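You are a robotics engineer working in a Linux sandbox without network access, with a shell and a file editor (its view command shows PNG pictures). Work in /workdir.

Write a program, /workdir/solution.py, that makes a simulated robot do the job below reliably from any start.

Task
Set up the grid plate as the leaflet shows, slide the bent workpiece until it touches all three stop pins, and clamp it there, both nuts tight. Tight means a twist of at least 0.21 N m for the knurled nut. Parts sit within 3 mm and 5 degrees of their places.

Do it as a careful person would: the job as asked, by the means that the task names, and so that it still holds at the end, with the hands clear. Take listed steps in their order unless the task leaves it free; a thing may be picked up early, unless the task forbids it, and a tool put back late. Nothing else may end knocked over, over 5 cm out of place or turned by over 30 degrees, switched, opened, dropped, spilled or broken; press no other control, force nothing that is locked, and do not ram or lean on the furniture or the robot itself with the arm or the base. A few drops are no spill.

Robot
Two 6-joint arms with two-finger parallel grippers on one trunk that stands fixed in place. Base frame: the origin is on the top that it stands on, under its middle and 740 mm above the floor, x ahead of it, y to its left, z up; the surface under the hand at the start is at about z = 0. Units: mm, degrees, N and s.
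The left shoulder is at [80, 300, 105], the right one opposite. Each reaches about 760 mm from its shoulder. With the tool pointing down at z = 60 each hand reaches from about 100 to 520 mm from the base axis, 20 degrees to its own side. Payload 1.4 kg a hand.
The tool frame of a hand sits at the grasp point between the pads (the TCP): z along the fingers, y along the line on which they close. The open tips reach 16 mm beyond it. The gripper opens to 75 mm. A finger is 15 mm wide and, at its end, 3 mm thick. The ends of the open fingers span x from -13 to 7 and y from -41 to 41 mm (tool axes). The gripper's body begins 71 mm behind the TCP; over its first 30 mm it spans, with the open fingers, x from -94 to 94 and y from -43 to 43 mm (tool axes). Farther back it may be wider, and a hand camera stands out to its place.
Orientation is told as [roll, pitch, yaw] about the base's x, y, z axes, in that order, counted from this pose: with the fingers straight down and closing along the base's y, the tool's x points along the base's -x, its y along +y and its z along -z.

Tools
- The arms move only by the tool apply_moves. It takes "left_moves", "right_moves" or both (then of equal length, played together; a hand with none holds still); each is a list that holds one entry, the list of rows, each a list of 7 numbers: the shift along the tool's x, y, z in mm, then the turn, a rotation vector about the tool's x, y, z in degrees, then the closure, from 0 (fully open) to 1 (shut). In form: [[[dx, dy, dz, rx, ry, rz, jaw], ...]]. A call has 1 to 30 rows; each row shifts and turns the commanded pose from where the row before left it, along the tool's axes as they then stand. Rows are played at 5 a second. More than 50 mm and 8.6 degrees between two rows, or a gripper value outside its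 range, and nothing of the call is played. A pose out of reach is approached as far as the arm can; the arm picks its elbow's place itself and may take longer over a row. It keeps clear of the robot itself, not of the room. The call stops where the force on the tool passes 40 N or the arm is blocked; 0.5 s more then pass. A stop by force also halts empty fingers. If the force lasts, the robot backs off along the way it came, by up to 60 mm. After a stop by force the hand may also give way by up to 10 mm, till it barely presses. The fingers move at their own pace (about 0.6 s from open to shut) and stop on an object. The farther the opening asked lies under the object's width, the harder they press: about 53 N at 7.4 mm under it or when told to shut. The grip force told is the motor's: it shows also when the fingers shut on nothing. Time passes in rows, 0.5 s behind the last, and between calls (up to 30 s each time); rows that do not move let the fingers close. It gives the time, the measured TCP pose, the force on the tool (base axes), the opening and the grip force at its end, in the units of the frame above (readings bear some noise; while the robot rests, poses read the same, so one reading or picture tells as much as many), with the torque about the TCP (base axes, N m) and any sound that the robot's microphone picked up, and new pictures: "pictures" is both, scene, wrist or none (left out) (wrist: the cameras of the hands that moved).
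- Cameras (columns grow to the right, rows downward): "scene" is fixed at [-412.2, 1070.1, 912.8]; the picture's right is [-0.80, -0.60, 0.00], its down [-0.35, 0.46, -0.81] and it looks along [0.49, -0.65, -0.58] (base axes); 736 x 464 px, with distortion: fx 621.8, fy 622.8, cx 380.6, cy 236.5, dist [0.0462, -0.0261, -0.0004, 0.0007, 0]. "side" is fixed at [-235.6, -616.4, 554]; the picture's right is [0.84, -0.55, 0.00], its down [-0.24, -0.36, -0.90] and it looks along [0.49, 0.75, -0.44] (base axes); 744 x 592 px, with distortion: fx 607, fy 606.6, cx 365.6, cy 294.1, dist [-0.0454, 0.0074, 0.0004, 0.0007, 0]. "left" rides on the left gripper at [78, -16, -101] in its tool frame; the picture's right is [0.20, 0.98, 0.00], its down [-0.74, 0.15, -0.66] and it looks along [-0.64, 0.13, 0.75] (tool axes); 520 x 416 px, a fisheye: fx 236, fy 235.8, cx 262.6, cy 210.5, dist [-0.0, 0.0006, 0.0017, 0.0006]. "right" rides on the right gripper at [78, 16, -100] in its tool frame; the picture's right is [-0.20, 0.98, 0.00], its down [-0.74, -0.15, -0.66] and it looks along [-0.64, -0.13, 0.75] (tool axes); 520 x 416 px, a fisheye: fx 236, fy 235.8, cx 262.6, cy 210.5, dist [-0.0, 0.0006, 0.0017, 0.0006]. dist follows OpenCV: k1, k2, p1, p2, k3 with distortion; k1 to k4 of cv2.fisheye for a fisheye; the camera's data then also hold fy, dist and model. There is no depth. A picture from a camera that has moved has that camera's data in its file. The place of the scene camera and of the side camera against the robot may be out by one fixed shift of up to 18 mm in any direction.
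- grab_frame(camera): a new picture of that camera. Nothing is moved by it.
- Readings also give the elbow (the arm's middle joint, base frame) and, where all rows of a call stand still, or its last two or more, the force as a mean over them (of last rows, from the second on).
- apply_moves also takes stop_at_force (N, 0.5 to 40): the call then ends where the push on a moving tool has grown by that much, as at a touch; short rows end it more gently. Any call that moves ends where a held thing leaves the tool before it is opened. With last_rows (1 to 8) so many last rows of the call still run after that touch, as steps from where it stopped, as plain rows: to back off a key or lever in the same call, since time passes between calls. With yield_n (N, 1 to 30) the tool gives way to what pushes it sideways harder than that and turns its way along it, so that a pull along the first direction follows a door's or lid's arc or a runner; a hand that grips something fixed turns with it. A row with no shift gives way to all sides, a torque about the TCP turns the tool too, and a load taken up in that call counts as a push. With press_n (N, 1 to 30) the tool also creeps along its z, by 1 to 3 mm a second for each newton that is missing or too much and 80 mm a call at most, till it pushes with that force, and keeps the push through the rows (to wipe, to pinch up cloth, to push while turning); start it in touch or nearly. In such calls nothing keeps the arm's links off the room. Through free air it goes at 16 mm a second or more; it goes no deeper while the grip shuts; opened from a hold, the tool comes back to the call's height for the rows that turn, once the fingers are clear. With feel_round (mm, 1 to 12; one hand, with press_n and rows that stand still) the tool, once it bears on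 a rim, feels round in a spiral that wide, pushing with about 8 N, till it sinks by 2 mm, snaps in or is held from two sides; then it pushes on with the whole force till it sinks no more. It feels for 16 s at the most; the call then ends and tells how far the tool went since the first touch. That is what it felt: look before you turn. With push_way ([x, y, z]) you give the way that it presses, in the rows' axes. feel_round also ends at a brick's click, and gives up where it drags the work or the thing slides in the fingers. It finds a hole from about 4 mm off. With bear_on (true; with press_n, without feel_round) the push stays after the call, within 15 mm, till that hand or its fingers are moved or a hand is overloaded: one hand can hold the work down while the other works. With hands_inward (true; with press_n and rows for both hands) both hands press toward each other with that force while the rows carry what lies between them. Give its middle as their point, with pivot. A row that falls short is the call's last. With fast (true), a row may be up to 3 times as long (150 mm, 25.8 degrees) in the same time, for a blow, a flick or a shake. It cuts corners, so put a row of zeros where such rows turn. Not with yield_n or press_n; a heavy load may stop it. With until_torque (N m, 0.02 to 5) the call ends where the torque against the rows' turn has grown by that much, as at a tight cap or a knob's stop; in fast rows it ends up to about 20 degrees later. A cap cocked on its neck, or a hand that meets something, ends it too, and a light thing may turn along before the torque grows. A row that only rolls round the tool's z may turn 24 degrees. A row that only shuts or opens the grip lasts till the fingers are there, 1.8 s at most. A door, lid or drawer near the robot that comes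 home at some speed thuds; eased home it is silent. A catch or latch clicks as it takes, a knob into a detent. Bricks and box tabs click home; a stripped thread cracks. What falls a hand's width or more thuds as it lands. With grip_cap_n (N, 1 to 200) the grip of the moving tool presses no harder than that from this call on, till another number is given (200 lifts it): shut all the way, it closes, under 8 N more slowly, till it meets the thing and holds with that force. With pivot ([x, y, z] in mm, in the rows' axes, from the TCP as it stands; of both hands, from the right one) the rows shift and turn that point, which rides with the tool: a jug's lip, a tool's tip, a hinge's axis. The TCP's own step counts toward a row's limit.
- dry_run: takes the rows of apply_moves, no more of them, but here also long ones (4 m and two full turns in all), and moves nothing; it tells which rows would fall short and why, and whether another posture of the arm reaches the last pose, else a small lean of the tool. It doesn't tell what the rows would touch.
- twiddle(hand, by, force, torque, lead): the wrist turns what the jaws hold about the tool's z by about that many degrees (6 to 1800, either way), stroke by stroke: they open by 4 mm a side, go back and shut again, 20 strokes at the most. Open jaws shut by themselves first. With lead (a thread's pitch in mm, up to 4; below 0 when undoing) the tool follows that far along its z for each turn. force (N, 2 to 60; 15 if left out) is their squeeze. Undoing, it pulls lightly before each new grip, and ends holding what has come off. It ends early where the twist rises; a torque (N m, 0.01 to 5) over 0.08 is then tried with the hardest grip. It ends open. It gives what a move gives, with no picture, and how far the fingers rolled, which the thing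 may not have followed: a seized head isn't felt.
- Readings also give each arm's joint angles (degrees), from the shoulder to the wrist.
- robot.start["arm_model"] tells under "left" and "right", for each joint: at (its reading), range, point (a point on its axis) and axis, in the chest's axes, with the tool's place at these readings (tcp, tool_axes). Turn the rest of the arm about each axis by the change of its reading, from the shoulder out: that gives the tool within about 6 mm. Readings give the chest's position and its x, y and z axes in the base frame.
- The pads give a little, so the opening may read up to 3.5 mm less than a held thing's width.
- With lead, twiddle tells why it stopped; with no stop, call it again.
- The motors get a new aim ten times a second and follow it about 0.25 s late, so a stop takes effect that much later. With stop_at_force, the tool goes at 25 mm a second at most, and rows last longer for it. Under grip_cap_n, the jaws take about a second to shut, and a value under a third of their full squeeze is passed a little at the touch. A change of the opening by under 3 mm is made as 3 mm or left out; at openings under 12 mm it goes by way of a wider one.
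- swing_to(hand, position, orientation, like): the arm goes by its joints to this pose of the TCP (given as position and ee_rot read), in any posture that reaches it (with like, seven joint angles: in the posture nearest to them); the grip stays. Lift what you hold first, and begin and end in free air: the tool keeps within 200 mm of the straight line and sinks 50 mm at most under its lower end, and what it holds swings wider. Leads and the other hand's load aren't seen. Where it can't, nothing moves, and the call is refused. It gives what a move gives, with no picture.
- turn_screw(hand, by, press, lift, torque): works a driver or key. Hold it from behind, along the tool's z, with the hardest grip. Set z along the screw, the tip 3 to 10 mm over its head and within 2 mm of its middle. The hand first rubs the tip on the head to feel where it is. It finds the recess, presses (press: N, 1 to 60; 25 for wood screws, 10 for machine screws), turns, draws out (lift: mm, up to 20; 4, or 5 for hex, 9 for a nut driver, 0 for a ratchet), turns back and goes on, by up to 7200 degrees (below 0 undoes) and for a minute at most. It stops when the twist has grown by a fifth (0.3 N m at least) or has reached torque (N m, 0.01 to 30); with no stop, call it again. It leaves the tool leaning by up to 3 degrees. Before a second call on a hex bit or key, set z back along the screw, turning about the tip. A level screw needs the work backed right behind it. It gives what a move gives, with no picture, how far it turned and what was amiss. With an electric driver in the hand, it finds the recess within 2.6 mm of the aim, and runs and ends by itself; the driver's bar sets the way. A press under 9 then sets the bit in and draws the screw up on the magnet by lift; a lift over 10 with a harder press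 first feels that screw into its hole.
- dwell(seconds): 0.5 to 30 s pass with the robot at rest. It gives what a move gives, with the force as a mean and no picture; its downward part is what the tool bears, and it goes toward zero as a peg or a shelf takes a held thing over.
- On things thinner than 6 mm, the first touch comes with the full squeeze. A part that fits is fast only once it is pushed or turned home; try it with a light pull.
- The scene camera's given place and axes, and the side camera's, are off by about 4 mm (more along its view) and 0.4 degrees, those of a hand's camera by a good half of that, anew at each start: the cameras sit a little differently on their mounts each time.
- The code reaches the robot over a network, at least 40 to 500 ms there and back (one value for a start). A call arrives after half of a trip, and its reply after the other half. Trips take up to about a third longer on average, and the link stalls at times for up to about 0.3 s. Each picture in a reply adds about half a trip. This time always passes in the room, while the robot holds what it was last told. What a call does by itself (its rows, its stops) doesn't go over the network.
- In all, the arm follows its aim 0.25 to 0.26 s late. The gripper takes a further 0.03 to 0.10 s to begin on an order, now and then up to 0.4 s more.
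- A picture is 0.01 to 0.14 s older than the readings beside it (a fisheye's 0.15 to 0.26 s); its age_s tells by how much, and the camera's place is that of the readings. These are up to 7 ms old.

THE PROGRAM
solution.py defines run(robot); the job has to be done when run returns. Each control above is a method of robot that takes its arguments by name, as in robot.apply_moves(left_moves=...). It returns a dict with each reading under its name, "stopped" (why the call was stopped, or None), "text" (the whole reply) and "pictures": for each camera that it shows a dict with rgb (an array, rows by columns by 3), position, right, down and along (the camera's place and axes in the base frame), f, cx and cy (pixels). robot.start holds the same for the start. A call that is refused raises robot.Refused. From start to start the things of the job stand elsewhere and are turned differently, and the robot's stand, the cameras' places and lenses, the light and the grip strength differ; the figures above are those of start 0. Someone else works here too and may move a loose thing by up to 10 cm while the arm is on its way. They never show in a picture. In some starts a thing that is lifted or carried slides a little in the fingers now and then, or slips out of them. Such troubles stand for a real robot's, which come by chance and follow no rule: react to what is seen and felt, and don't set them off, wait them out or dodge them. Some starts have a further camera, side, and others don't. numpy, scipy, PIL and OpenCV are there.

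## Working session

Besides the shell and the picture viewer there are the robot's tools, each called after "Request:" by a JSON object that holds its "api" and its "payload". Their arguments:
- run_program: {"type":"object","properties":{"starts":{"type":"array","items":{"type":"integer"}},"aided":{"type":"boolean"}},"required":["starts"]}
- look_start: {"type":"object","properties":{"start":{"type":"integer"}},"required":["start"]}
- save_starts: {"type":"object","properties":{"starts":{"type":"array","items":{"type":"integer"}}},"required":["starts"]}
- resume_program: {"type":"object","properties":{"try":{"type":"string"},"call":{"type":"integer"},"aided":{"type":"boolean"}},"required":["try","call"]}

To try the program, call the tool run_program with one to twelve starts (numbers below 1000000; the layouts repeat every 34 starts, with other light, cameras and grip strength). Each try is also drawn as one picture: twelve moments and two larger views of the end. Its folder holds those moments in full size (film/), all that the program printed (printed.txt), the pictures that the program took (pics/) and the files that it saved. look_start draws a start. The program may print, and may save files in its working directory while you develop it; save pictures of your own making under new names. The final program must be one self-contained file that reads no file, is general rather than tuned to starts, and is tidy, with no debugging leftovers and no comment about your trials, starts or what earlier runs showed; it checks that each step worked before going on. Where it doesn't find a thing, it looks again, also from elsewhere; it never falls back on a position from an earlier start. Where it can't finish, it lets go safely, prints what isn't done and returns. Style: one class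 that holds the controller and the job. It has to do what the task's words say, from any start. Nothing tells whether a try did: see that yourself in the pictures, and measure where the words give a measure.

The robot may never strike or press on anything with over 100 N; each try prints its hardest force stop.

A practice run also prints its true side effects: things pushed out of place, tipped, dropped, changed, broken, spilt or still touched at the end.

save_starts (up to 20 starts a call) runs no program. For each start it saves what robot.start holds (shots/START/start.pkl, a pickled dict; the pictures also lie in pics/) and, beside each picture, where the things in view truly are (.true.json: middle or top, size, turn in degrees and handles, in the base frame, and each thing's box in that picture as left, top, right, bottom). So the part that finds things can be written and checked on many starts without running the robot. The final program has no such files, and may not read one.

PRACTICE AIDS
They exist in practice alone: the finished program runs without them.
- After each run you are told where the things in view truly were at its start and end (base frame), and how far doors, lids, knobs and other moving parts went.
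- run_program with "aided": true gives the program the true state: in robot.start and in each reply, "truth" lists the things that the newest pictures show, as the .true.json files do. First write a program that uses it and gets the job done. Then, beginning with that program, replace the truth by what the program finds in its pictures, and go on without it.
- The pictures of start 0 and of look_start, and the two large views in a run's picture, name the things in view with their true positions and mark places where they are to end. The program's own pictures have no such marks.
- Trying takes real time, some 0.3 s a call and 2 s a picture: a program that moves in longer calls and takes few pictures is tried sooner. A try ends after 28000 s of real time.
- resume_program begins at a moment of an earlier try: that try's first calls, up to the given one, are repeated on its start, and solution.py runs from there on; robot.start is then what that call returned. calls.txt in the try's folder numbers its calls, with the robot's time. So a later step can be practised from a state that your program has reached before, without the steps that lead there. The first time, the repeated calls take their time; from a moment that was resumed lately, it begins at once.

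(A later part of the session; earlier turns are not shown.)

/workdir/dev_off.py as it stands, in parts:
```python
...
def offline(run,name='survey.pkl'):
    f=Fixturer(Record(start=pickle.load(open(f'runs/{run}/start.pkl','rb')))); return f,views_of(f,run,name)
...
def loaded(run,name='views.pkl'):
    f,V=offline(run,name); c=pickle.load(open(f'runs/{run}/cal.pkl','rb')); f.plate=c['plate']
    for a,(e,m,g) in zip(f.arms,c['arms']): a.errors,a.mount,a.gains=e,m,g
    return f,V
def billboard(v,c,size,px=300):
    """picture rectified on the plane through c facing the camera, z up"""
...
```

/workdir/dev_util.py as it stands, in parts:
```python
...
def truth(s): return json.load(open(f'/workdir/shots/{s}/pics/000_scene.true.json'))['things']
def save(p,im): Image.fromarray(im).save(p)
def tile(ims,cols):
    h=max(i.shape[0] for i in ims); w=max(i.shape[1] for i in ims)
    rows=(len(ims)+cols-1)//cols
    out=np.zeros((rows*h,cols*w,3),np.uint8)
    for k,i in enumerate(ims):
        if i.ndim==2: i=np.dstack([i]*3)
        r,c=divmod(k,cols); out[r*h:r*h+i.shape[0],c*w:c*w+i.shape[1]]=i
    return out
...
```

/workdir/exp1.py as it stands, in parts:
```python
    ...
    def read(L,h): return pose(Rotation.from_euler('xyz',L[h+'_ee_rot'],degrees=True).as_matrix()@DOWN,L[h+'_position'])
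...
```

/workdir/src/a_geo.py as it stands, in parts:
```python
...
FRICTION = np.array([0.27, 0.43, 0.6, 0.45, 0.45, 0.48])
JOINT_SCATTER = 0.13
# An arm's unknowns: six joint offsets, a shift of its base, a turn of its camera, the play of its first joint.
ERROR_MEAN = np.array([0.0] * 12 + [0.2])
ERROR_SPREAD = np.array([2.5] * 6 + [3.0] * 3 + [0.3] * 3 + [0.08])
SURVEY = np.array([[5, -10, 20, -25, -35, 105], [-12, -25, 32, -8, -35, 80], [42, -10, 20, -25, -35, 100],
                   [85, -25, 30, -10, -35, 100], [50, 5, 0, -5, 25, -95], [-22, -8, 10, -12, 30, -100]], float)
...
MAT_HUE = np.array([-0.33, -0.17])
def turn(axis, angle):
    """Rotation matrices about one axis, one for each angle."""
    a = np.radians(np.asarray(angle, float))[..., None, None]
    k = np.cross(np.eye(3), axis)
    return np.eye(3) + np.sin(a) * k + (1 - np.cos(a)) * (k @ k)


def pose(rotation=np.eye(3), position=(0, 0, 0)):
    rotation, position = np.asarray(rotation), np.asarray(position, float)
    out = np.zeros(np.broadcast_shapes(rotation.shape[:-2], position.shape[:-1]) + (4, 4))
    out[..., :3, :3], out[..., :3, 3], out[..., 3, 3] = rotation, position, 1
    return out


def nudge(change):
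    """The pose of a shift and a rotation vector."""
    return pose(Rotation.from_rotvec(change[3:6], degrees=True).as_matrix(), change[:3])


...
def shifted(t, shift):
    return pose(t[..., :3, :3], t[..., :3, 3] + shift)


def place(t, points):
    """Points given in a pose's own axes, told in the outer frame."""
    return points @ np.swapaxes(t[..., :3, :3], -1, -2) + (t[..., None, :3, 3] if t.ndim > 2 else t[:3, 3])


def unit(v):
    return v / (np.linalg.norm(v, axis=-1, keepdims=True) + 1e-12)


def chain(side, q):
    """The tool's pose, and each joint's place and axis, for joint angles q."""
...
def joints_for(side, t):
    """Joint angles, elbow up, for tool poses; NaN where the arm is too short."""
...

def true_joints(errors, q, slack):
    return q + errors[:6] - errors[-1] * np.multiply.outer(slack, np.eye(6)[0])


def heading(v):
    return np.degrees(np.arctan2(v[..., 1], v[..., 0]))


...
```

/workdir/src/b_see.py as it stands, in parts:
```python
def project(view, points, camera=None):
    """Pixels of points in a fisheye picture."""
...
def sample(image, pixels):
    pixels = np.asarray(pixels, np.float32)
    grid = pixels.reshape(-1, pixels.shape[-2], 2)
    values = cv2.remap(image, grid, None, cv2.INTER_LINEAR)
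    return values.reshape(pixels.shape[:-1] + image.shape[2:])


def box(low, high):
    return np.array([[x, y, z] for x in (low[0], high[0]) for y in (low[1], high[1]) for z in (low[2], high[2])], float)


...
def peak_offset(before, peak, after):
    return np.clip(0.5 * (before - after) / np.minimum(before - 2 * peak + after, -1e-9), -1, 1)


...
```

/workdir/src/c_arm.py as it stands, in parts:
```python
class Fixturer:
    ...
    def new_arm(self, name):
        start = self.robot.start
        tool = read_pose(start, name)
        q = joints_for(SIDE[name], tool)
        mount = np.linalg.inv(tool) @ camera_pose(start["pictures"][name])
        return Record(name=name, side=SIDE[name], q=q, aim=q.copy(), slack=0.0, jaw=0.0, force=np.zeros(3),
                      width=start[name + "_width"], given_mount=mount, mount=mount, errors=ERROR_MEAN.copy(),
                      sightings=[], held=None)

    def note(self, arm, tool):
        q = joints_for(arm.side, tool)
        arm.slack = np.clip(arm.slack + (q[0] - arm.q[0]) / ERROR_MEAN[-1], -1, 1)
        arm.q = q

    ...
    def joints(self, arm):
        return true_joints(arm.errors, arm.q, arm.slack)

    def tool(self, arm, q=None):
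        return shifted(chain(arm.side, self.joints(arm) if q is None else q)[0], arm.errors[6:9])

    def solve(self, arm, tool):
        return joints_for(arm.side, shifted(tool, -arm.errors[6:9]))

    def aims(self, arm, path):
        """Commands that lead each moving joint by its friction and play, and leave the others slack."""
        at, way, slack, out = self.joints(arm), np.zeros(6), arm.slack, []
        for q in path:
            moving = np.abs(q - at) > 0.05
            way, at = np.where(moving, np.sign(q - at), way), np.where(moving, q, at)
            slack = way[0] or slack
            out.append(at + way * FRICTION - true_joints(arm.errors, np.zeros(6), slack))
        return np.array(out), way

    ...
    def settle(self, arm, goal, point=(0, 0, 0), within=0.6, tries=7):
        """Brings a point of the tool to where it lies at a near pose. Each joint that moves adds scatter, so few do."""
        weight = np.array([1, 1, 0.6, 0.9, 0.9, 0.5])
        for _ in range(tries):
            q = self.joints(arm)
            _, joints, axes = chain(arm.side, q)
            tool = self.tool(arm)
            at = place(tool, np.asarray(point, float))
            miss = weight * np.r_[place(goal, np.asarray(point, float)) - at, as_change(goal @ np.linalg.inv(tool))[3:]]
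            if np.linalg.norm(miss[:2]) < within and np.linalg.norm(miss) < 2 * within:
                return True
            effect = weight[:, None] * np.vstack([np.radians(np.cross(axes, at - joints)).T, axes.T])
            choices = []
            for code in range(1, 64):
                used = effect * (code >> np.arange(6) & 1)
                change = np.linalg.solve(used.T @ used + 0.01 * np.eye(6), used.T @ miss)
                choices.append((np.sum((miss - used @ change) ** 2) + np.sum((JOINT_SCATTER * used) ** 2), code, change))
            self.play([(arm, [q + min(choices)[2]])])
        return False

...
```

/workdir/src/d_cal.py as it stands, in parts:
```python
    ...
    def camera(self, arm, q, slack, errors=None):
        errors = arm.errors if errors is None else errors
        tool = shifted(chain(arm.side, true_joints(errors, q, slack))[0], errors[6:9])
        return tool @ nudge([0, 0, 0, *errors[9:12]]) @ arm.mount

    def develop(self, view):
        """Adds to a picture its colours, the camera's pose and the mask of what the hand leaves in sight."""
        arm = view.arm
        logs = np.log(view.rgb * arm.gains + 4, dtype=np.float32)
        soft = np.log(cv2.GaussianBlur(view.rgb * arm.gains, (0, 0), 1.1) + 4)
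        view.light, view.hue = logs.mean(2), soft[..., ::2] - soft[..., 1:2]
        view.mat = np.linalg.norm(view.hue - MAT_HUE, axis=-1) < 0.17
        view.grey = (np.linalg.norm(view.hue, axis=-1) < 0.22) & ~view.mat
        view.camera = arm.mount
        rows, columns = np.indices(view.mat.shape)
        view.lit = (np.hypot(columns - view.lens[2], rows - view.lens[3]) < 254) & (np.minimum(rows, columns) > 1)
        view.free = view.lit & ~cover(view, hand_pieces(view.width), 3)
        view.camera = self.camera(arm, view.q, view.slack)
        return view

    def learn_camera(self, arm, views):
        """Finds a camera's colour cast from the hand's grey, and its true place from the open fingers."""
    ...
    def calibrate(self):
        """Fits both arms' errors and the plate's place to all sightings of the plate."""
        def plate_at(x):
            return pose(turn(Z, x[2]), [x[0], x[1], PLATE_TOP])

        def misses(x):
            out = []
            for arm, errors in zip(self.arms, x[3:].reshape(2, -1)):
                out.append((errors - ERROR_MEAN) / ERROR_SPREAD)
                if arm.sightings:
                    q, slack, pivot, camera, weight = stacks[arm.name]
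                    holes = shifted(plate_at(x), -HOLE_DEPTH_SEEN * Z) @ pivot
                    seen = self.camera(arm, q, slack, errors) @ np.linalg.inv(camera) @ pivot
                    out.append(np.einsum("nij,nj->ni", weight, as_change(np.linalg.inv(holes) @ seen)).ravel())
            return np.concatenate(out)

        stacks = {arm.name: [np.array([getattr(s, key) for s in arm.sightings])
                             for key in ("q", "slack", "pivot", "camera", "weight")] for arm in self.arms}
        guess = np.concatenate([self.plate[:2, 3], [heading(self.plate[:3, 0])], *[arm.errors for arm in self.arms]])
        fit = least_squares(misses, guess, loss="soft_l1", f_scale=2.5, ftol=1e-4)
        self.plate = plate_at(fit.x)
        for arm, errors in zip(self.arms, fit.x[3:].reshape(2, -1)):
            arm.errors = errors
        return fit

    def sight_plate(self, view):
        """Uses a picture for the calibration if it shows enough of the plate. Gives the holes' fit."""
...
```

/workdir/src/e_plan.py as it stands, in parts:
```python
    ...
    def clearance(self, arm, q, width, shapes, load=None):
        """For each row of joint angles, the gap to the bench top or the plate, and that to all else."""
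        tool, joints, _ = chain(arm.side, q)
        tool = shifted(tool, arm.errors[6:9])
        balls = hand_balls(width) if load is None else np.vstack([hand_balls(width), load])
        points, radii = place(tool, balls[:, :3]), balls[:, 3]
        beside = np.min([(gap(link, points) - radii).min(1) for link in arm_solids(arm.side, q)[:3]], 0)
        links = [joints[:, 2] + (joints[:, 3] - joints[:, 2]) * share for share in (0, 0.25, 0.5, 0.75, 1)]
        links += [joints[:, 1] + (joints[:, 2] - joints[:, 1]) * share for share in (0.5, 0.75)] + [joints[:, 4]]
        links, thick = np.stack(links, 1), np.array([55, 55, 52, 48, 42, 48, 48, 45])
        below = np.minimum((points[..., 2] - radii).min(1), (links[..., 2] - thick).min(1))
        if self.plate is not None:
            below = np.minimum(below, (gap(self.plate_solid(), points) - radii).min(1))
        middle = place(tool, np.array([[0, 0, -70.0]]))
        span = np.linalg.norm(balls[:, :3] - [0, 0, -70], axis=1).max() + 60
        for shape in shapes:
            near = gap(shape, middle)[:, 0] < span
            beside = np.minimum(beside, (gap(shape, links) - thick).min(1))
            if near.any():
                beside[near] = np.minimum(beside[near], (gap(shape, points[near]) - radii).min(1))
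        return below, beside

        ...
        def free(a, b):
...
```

```bash
cd /workdir
python3 - <<'EOF'
p='/workdir/src/a_geo.py'; s=open(p).read()
a=s.index("# An arm's unknowns"); b=s.index("SURVEY =")
s=s[:a]+'''JOINT_PLAY = 0.2
# An arm's unknowns: joint offsets (0:6), the tool's shift at the work pose (6:9), the turn of its camera (9:12),
# the hand's length (12), the lean of its base (13:15), its joints' sag per N m (15:19), its first joint's play (19).
ERROR_MEAN = np.array([0.0] * 12 + [0, 0, -0.6, 0.03, 0.15, 0.45, 1.0, JOINT_PLAY])
ERROR_SPREAD = np.array([1, 1, 1.2, 3, 2, 2.5] + [6.0] * 3 + [0.3] * 3 + [2, 0.4, 0.6, 0.03, 0.08, 0.2, 0.3, 0.06])
WORK_POSE = np.array([0, 15, 8, -23, 0, 0.0])
'''+s[b:]
a=s.index("def true_joints"); b=s.index("def heading")
s=s[:a]+'''def joint_errors(errors, q, slack):
    """How far the links truly stand from the motors' readings."""
    _, joints, axes = chain(1, q)
    tool = chain(1, q)[0]
    masses = [(1.4, joints[..., 1:3, :].mean(-2)), (1.0, joints[..., 2:4, :].mean(-2)), (0.5, joints[..., 4, :]),
              (0.9, tool[..., :3, 3] + tool[..., :3, :3] @ [-35, 0, -90])]
    out = errors[:6] - errors[19] * np.multiply.outer(slack, np.eye(6)[0])
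    for joint in range(1, 5):
        moment = sum(9.81e-3 * mass * (at - joints[..., joint, :]) for mass, at in masses[joint - 1:])
        out = out + np.multiply.outer(errors[14 + joint] * (np.cross(Z, moment) * axes[..., joint, :]).sum(-1), np.eye(6)[joint])
    return out


def base_error(side, errors):
    """The move of a whole arm that goes with its joint offsets."""
    work = chain(side, np.array([WORK_POSE, WORK_POSE + errors[:6]]))[0][:, :3, 3]
    return pose(position=work[0]) @ nudge([*errors[6:9], *errors[13:15], 0]) @ pose(position=-work[1])


'''+s[b:]
s=s.replace('''    _, joints, axes = chain(1, q)
    tool = chain(1, q)[0]
''','''    tool, joints, axes = chain(1, q)
''')
open(p,'w').write(s)

p='/workdir/src/c_arm.py'; s=open(p).read()
s=s.replace("/ ERROR_MEAN[-1], -1, 1)","/ JOINT_PLAY, -1, 1)")
s=s.replace("return true_joints(arm.errors, arm.q, arm.slack)","return arm.q + joint_errors(arm.errors, arm.q, arm.slack)")
s=s.replace("return shifted(chain(arm.side, self.joints(arm) if q is None else q)[0], arm.errors[6:9])","return arm.base @ chain(arm.side, self.joints(arm) if q is None else q)[0] @ pose(position=arm.errors[12] * Z)")
s=s.replace("return joints_for(arm.side, shifted(tool, -arm.errors[6:9]))","return joints_for(arm.side, np.linalg.inv(arm.base) @ tool @ pose(position=-arm.errors[12] * Z))")
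s=s.replace("out.append(at + way * FRICTION - true_joints(arm.errors, np.zeros(6), slack))","out.append(at + way * FRICTION - joint_errors(arm.errors, at - arm.errors[:6], slack))")
s=s.replace("sightings=[], held=None)","base=np.eye(4), sightings=[], held=None)")
s=s.replace("""            _, joints, axes = chain(arm.side, q)
            tool = self.tool(arm)
""","""            _, joints, axes = chain(arm.side, q)
            tool, joints = self.tool(arm), place(arm.base, joints)
""")
open(p,'w').write(s)

p='/workdir/src/d_cal.py'; s=open(p).read()
s=s.replace("""        tool = shifted(chain(arm.side, true_joints(errors, q, slack))[0], errors[6:9])
        return tool @ nudge([0, 0, 0, *errors[9:12]]) @ arm.mount""","""        tool = base_error(arm.side, errors) @ chain(arm.side, q + joint_errors(errors, q, slack))[0]
        return tool @ nudge([0, 0, errors[12], *errors[9:12]]) @ arm.mount""")
s=s.replace("            arm.errors = errors\n","            arm.errors, arm.base = errors, base_error(arm.side, errors)\n")
open(p,'w').write(s)
p='/workdir/src/e_plan.py'; s=open(p).read()
s=s.replace("""        tool, joints, _ = chain(arm.side, q)
        tool = shifted(tool, arm.errors[6:9])
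""","""        tool, joints = self.tool(arm, q), chain(arm.side, q)[1]
""")
open(p,'w').write(s)
p='/workdir/dev_off.py'; s=open(p).read()
s=s.replace("a.errors,a.mount,a.gains=e,m,g","a.errors,a.mount,a.gains=e,m,g; a.base=base_error(a.side,e)")
s+='''
def calibrated(run,name='survey.pkl'):
    f,V=offline(run,name)
    for a in f.arms: f.learn_camera(a,[v for v in V if v.arm is a][:6])
    left=[f.develop(v) for v in V]
    for _ in range(2): left=[v for v in left if not f.sight_plate(v)]
    for v in V: v.camera=f.camera(v.arm,v.q,v.slack)
    return f,V
'''
open(p,'w').write(s)
EOF
cat > src/b_tparts.py <<'EOF'

def lathe(*profile, sides=24):
    """The corners of a turned piece from its (radius, height) pairs."""
    circle = turn(Z, np.arange(sides) * 360 / sides)[:, :, 0]
    return np.vstack([circle * radius + height * Z for radius, height in profile])


def ramp(value, low, high):
    return np.clip((value - low) / (high - low), 0, 1)


def tint(view, colour):
    """How well each pixel of a picture shows a colour, from 0 to 1."""
    if colour not in view.tints:
        red, blue = view.hue[..., 0], view.hue[..., 1]
        plain = ramp(np.hypot(red - MAT_HUE[0], blue - MAT_HUE[1]), 0.12, 0.24) * ramp(np.hypot(red, blue), 0.34, 0.24)
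        shade = cv2.GaussianBlur(view.light, (0, 0), 0.7) - view.mat_light
        view.tints[colour] = {
            "blue": lambda: ramp(blue - red, 0.4, 0.7) * ramp(blue, 0.05, 0.25),
            "brass": lambda: ramp(blue, -0.32, -0.55) * ramp(red + 0.2 * blue, 0.35, 0.2),
            "orange": lambda: ramp(red + 0.2 * blue, 0.25, 0.5),
            "black": lambda: np.maximum(plain * ramp(shade, 0.5, 0.2), ramp(shade, -0.55, -0.9) * ramp(np.hypot(red, blue), 0.5, 0.35)),
            "steel": lambda: plain * ramp(shade, -0.1, 0.25),
            "any": lambda: ramp(np.hypot(red - MAT_HUE[0], blue - MAT_HUE[1]), 0.12, 0.24),
        }[colour]().astype(np.float32)
    return view.tints[colour]


PEG = lathe((3.8, 0), (4.8, 1), (4.8, 14))
STRAP_SIDE = ((-13, 0), (-13, 10), (22, 10), (46, 4), (46, 0))
# Each kind's convex pieces with their colours, and its bores as (x, y, z, radius), in its own frame.
KINDS = {
    "pad": Record(pieces=[("blue", lathe((13, 14), (13, 28.2), (12.2, 29))), ("any", PEG)], bores=[]),
    "pin": Record(pieces=[("brass", lathe((8, 14), (8, 54.5), (6.5, 56))), ("brass", PEG)], bores=[]),
    "sleeve": Record(pieces=[("black", lathe((9, 0), (9, 17)))], bores=[(0, 0, 17, 4.8)]),
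    "nut": Record(pieces=[("black", lathe((14.7, 5), (14.7, 17))), ("black", lathe((8, 0), (8, 5)))], bores=[(0, 0, 17, 4.2)]),
    "strap": Record(pieces=[("orange", np.array([[x, y, z] for x in (-11.0, 11) for y, z in STRAP_SIDE]))], bores=[(0, 0, 10, 4.8)]),
    "workpiece": Record(pieces=[("steel", box((-70, -45, 0), (70, 45, 2))), ("steel", box((-70, 43, 0), (70, 45, 34)))],
                        bores=[(-50, 10, 2, 4.5), (50, 10, 2, 4.5)]),
    "rack": Record(pieces=[("black", box((-90, -60, 0), (90, 60, 22)))], bores=[]),
}


def outline(view, kind, at):
    """Points on a thing's outline and on the rims of its bores, their normals in the picture, and the colour inside."""
    rings, out = [], []
    for colour, corners in kind.pieces:
        corners = place(at, corners)
        ring = corners[cv2.convexHull(project(view, corners).astype(np.float32), returnPoints=False)[:, 0]]
        rings.append((colour, ring))
    for x, y, z, radius in kind.bores:
        if at[:3, 2] @ unit(view.camera[:3, 3] - at[:3, 3]) > 0.35:
            rings.append((None, place(at, lathe((radius, z)) + [x, y, 0])))
    traced = []
    for colour, ring in rings:
        ring = np.vstack([ring, ring[:1]])
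        length = np.r_[0, np.cumsum(np.linalg.norm(np.diff(project(view, ring), axis=0), axis=1) + 1e-6)]
        stops = np.linspace(0, length[-1], int(np.clip(length[-1] / 2, 12, 110)), endpoint=False)
        points, ahead = (np.array([np.interp((stops + extra) % length[-1], length, c) for c in ring.T]).T for extra in (0, 0.3))
        pixels = project(view, points)
        normals = unit(project(view, ahead) - pixels)[:, ::-1] * [1, -1]
        traced.append((colour, points, pixels, normals * np.sign(((pixels - pixels.mean(0)) * normals).sum())))
    for colour, points, pixels, normals in traced:
        keep = np.all([sample(view.free.view(np.uint8), pixels + normals * d) > 0 for d in (-1.5, 2.5)], 0)
        for other, _, around, _ in traced[:len(kind.pieces)]:
            if around is not pixels and (colour or other is not None and around is not traced[0][2]):
                polygon = around.astype(np.float32)
                keep &= np.array([cv2.pointPolygonTest(polygon, p, True) < -0.3 for p in (pixels + normals).tolist()])
        if keep.any():
            out.append((colour, points[keep], pixels[keep], normals[keep]))
    return out


def find_edges(view, colour, pixels, normals, reach):
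    """How far along each normal the nearest fitting edge lies, and how sure that is."""
    along = np.arange(-reach - 2, reach + 2.1, 0.5)
    line = pixels[:, None] + normals[:, None] * along[:, None]
    side = normals[:, None, ::-1] * [0.8, -0.8]
    colours = np.sqrt(sum(sample(view.rgb.astype(np.float32), line + k * side) for k in (-1, 0, 1)) / 3)
    step = colours[:, 6:-2] - colours[:, 2:-6]
    strength = np.sqrt(step.mean(-1) ** 2 + 9 * step.var(-1))
    score = strength / (strength + 1.0)
    if colour:
        match = sample(tint(view, colour), line)
        inside, outside = match[:, :-8], match[:, 8:]
        score = score * (0.15 + inside) * (1.2 - outside * (colour != "steel" or reach > 2.5))
    best = np.clip((score * (1 - 0.35 * (along[4:-4] / reach) ** 2)).argmax(1), 1, score.shape[1] - 2)
    for _ in range(2):
        around = np.take_along_axis(strength, best[:, None] + [-1, 0, 1], 1)
        best = np.clip(best + around.argmax(1) - 1, 1, score.shape[1] - 2)
    around = np.take_along_axis(strength, best[:, None] + [-1, 0, 1], 1)
    sure = np.minimum(score[np.arange(len(best)), best] / 0.4, 1) * (around.argmax(1) == 1)
    return along[best + 4] + 0.5 * peak_offset(*around.T), sure


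def fit_outline(views, kind, at, frame, spread, reaches):
    """Moves a thing, by shifts and turns in a frame's axes that are likely within a spread, till its outline fits."""
    x, spread, local = np.zeros(7), np.r_[spread, 0.25], np.linalg.inv(frame) @ at
    quality, error = 0.0, spread
    for reach in reaches:
        now, rows, misses, weights = frame @ nudge(x), [], [], []
        for view in views:
            for colour, points, pixels, normals in outline(view, kind, now @ local):
                offset, sure = find_edges(view, colour, pixels, normals, reach)
                moves = np.concatenate([np.broadcast_to(frame[:3, :3].T[:, None], (3, len(points), 3)),
                                        np.radians(np.cross(frame[:3, :3].T[:, None], points - now[:3, 3]))])
                slopes = ((project(view, points + 0.1 * moves) - pixels) * normals).sum(-1).T / 0.1
                rows.append(np.c_[slopes, np.full(len(points), 1.0 if colour else -1.0)])
                misses.append(offset - rows[-1][:, 6] * x[6])
                weights.append(sure)
        if not rows:
            break
        rows, misses, weights, step = np.vstack(rows), np.concatenate(misses), np.concatenate(weights), np.zeros(7)
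        for scale in (reach, reach / 2, max(reach / 4, 0.5), max(reach / 4, 0.5)):
            trust = weights / (1 + ((misses - rows @ step) / scale) ** 2) / 0.8 ** 2
            normal = rows.T @ (rows * trust[:, None]) + np.diag(spread ** -2.0)
            step = np.linalg.solve(normal, rows.T @ (trust * misses) - x / spread ** 2)
        x = x + step
        quality = np.sum(np.sqrt(weights) * (np.abs(misses - rows @ step) < 1.0)) / max(len(misses), 20)
        error = np.sqrt(np.diag(np.linalg.inv(normal)))
    return Record(at=frame @ nudge(x) @ local, quality=quality, change=x, error=error)

EOF
python3 - <<'EOF'
p='/workdir/src/d_cal.py'; s=open(p).read()
s=s.replace("        view.camera = arm.mount\n","        view.tints, view.camera = {}, nudge([0, 0, 0, *arm.errors[9:12]]) @ arm.mount\n")
s=s.replace("""        view.camera = self.camera(arm, view.q, view.slack)
        return view
""","""        view.camera = self.camera(arm, view.q, view.slack)
        view.mat_light = np.median(view.light[view.mat & view.free]) if (view.mat & view.free).sum() > 500 else np.log(70)
        return view
""")
open(p,'w').write(s)
EOF
cat >> dev_off.py <<'EOF'
def overlay(v,kind,at,size=None,px=300,text=''):
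    P=np.vstack([c for _,c in kind.pieces]); c=place(at,(P.min(0)+P.max(0))/2); size=size or np.linalg.norm(np.ptp(P,axis=0))*1.05+6
    im,to,off=billboard(v,c,size,px); im=im.copy()
    for col,pts,pix,n in outline(v,kind,at):
        for p in to(pts): cv2.circle(im,(int(p[0]*8),int(p[1]*8)),7,(255,0,255),-1,cv2.LINE_AA,3)
    cv2.putText(im,f'{off:.0f}deg '+text,(3,12),0,.4,(255,255,0)); return im
SHORT={'rest pad':'pad','stop pin':'pin','spacer sleeve':'sleeve','knurled nut':'nut','clamp strap':'strap','bent steel workpiece':'workpiece'}
EOF
cat > t_close2.py <<'EOF'
exec(open('dev_off.py').read())
f,V=calibrated('011_start29','views.pkl'); T=truth(29); ims=[]; print(f.plate[:3,3],heading(f.plate[:3,0]))
for a in f.arms: print(a.errors)
for v in V:
    if isinstance(v.tag,int):
        t=T[v.tag]; name=SHORT[t['name']]; K=KINDS[name]; P=np.vstack([c for _,c in K.pieces]); mid=(P.min(0)+P.max(0))/2
        best=None
        for yaw in range(0,360,30) if t['tilt'] else (t['yaw'],t['yaw']+180):
            R=turn(Z,yaw)@turn(X,90*bool(t['tilt'])); at=pose(R,t['centre']-R@mid)
            r=fit_outline([v],K,at,pose(position=t['centre']),[30,30,2,.01,.01,30],(16,10,6,4,2.5,2))
            if best is None or r.quality>best.quality: best=r
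        ims.append(overlay(v,K,best.at,px=320,text=f'q{best.quality:.2f} {best.change[[0,1,2,6]].round(1)}'))
save('tmp/a.png',tile(ims,6))
EOF
python3 t_close2.py
```

```text
[306.87 -20.67  22.  ] -89.8756222108066
[-0.17  0.03 -0.22 -2.55  0.77  1.79 -1.07  0.13  3.1   0.1  -0.11  0.09 -0.63 -0.01 -0.87  0.04  0.11  0.33  0.89  0.2 ]
[-0.14  0.06 -1.65 -5.29  0.12 -1.99  1.07 -0.13  0.33  0.06  0.08 -0.04 -3.59  0.   -0.41  0.04  0.12  0.35  0.66  0.13]
```

View /workdir/tmp/a.png

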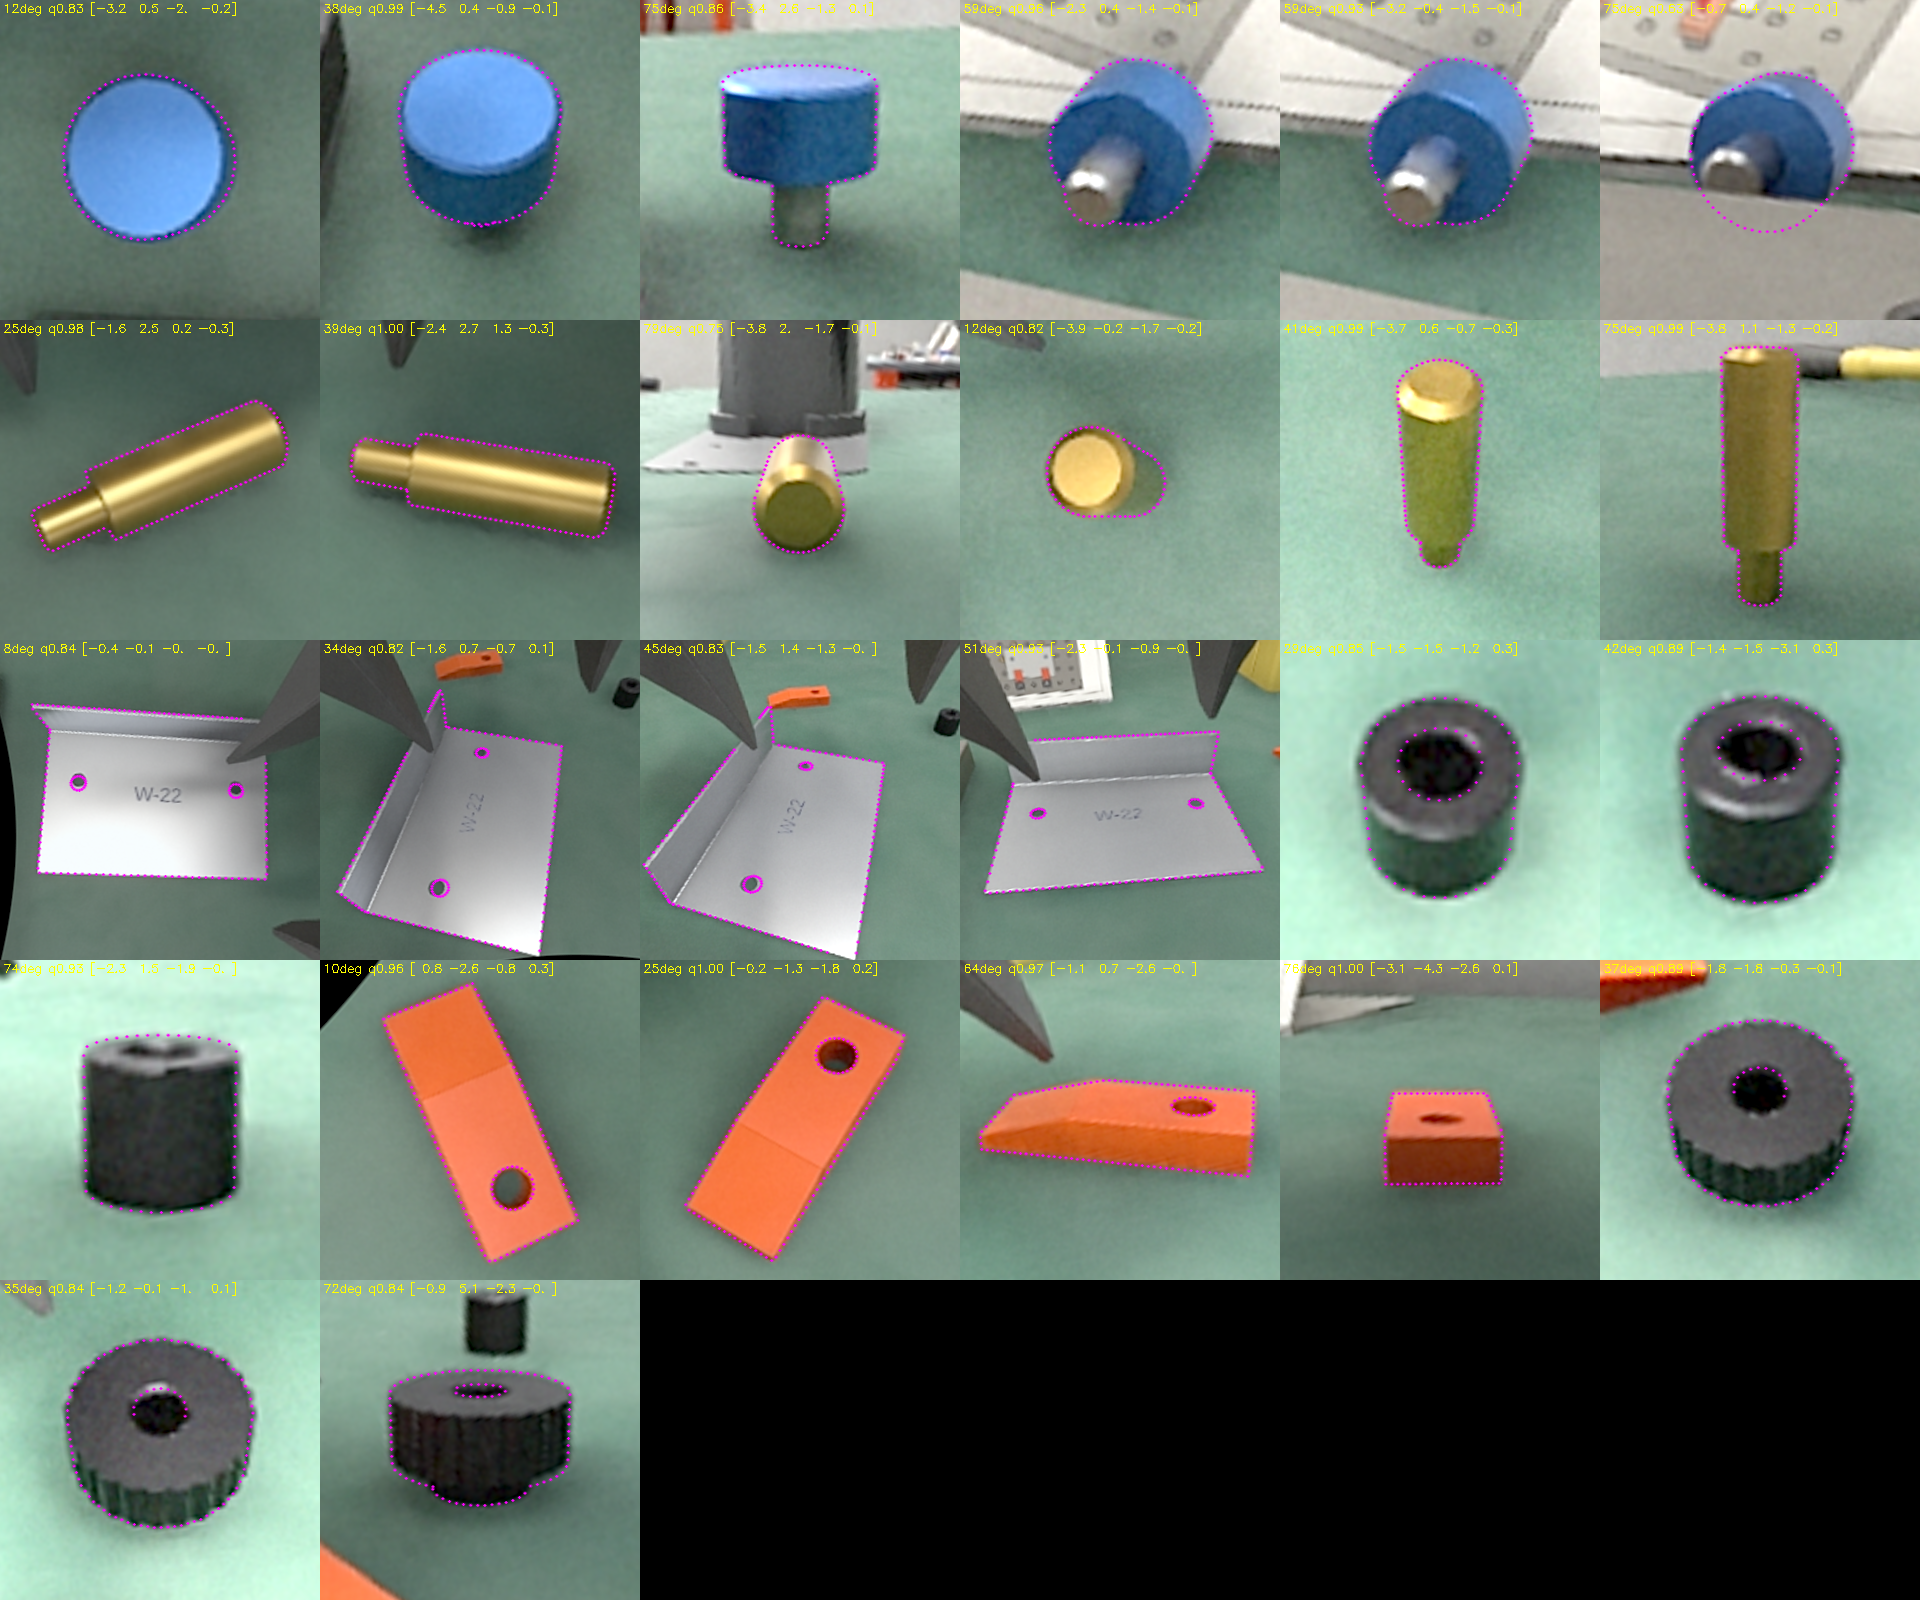

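```bash
cd /workdir && ls -la && ls src && wc -l src/*.py
```

```text
total 204
drwxr-xr-x  8 agent agent  4096 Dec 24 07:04 .
drwxr-xr-x 22 root  root   4096 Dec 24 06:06 ..
-rw-r--r--  1 agent agent  2559 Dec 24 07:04 dev_off.py
-rw-r--r--  1 agent agent  2585 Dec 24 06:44 dev_util.py
-rw-r--r--  1 agent agent  1783 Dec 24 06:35 exp1.py
-rw-r--r--  1 agent agent  1195 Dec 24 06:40 exp2.py
-rw-r--r--  1 agent agent  1346 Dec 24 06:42 exp3.py
-rw-r--r--  1 agent agent  3423 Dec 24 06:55 exp4.py
-rw-r--r--  1 agent agent  3476 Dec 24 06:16 exp_base.py
-rw-r--r--  1 agent agent  1536 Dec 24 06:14 kin.py
drwxr-xr-x  2 agent agent  4096 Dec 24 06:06 pics
drwxr-xr-x 19 agent agent  4096 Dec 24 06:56 runs
drwxr-xr-x 36 agent agent  4096 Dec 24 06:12 shots
-rw-r--r--  1 agent agent 40583 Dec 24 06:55 solution.py
drwxr-xr-x  2 agent agent  4096 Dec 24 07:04 src
drwxr-xr-x  3 agent agent  4096 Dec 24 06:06 start0
-rw-r--r--  1 agent agent   793 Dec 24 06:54 t_body.py
-rw-r--r--  1 agent agent  1310 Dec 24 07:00 t_chk.py
-rw-r--r--  1 agent agent   450 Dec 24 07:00 t_close.py
-rw-r--r--  1 agent agent   820 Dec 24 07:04 t_close2.py
-rw-r--r--  1 agent agent   825 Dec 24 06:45 t_col.py
-rw-r--r--  1 agent agent  1486 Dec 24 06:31 t_fing.py
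-rw-r--r--  1 agent agent  3034 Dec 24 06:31 t_fing2.py
-rw-r--r--  1 agent agent  1029 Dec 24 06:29 t_geo.py
-rw-r--r--  1 agent agent   800 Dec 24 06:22 t_grip.py
-rw-r--r--  1 agent agent   701 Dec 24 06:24 t_holes.py
-rw-r--r--  1 agent agent   997 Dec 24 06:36 t_lag.py
-rw-r--r--  1 agent agent   236 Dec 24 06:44 t_lag2.py
-rw-r--r--  1 agent agent   679 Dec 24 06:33 t_leaf.py
-rw-r--r--  1 agent agent  1058 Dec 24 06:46 t_lock.py
-rw-r--r--  1 agent agent  1245 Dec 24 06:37 t_map.py
-rw-r--r--  1 agent agent  2278 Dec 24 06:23 t_model.py
-rw-r--r--  1 agent agent  2476 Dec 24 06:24 t_model2.py
-rw-r--r--  1 agent agent  1007 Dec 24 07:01 t_model3.py
-rw-r--r--  1 agent agent  1307 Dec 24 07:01 t_model4.py
-rw-r--r--  1 agent agent  1982 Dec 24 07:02 t_model5.py
-rw-r--r--  1 agent agent  1298 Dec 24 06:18 t_pnp.py
-rw-r--r--  1 agent agent   819 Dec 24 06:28 t_steps.py
-rw-r--r--  1 agent agent  2284 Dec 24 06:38 t_survey.py
-rw-r--r--  1 agent agent  2844 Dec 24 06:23 t_track.py
drwxr-xr-x  2 agent agent  4096 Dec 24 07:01 tmp
a_geo.py
b_see.py
b_tparts.py
c_arm.py
d_cal.py
e_plan.py
  156 src/a_geo.py
  199 src/b_see.py
  122 src/b_tparts.py
  124 src/c_arm.py
  116 src/d_cal.py
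  111 src/e_plan.py
  828 total
```

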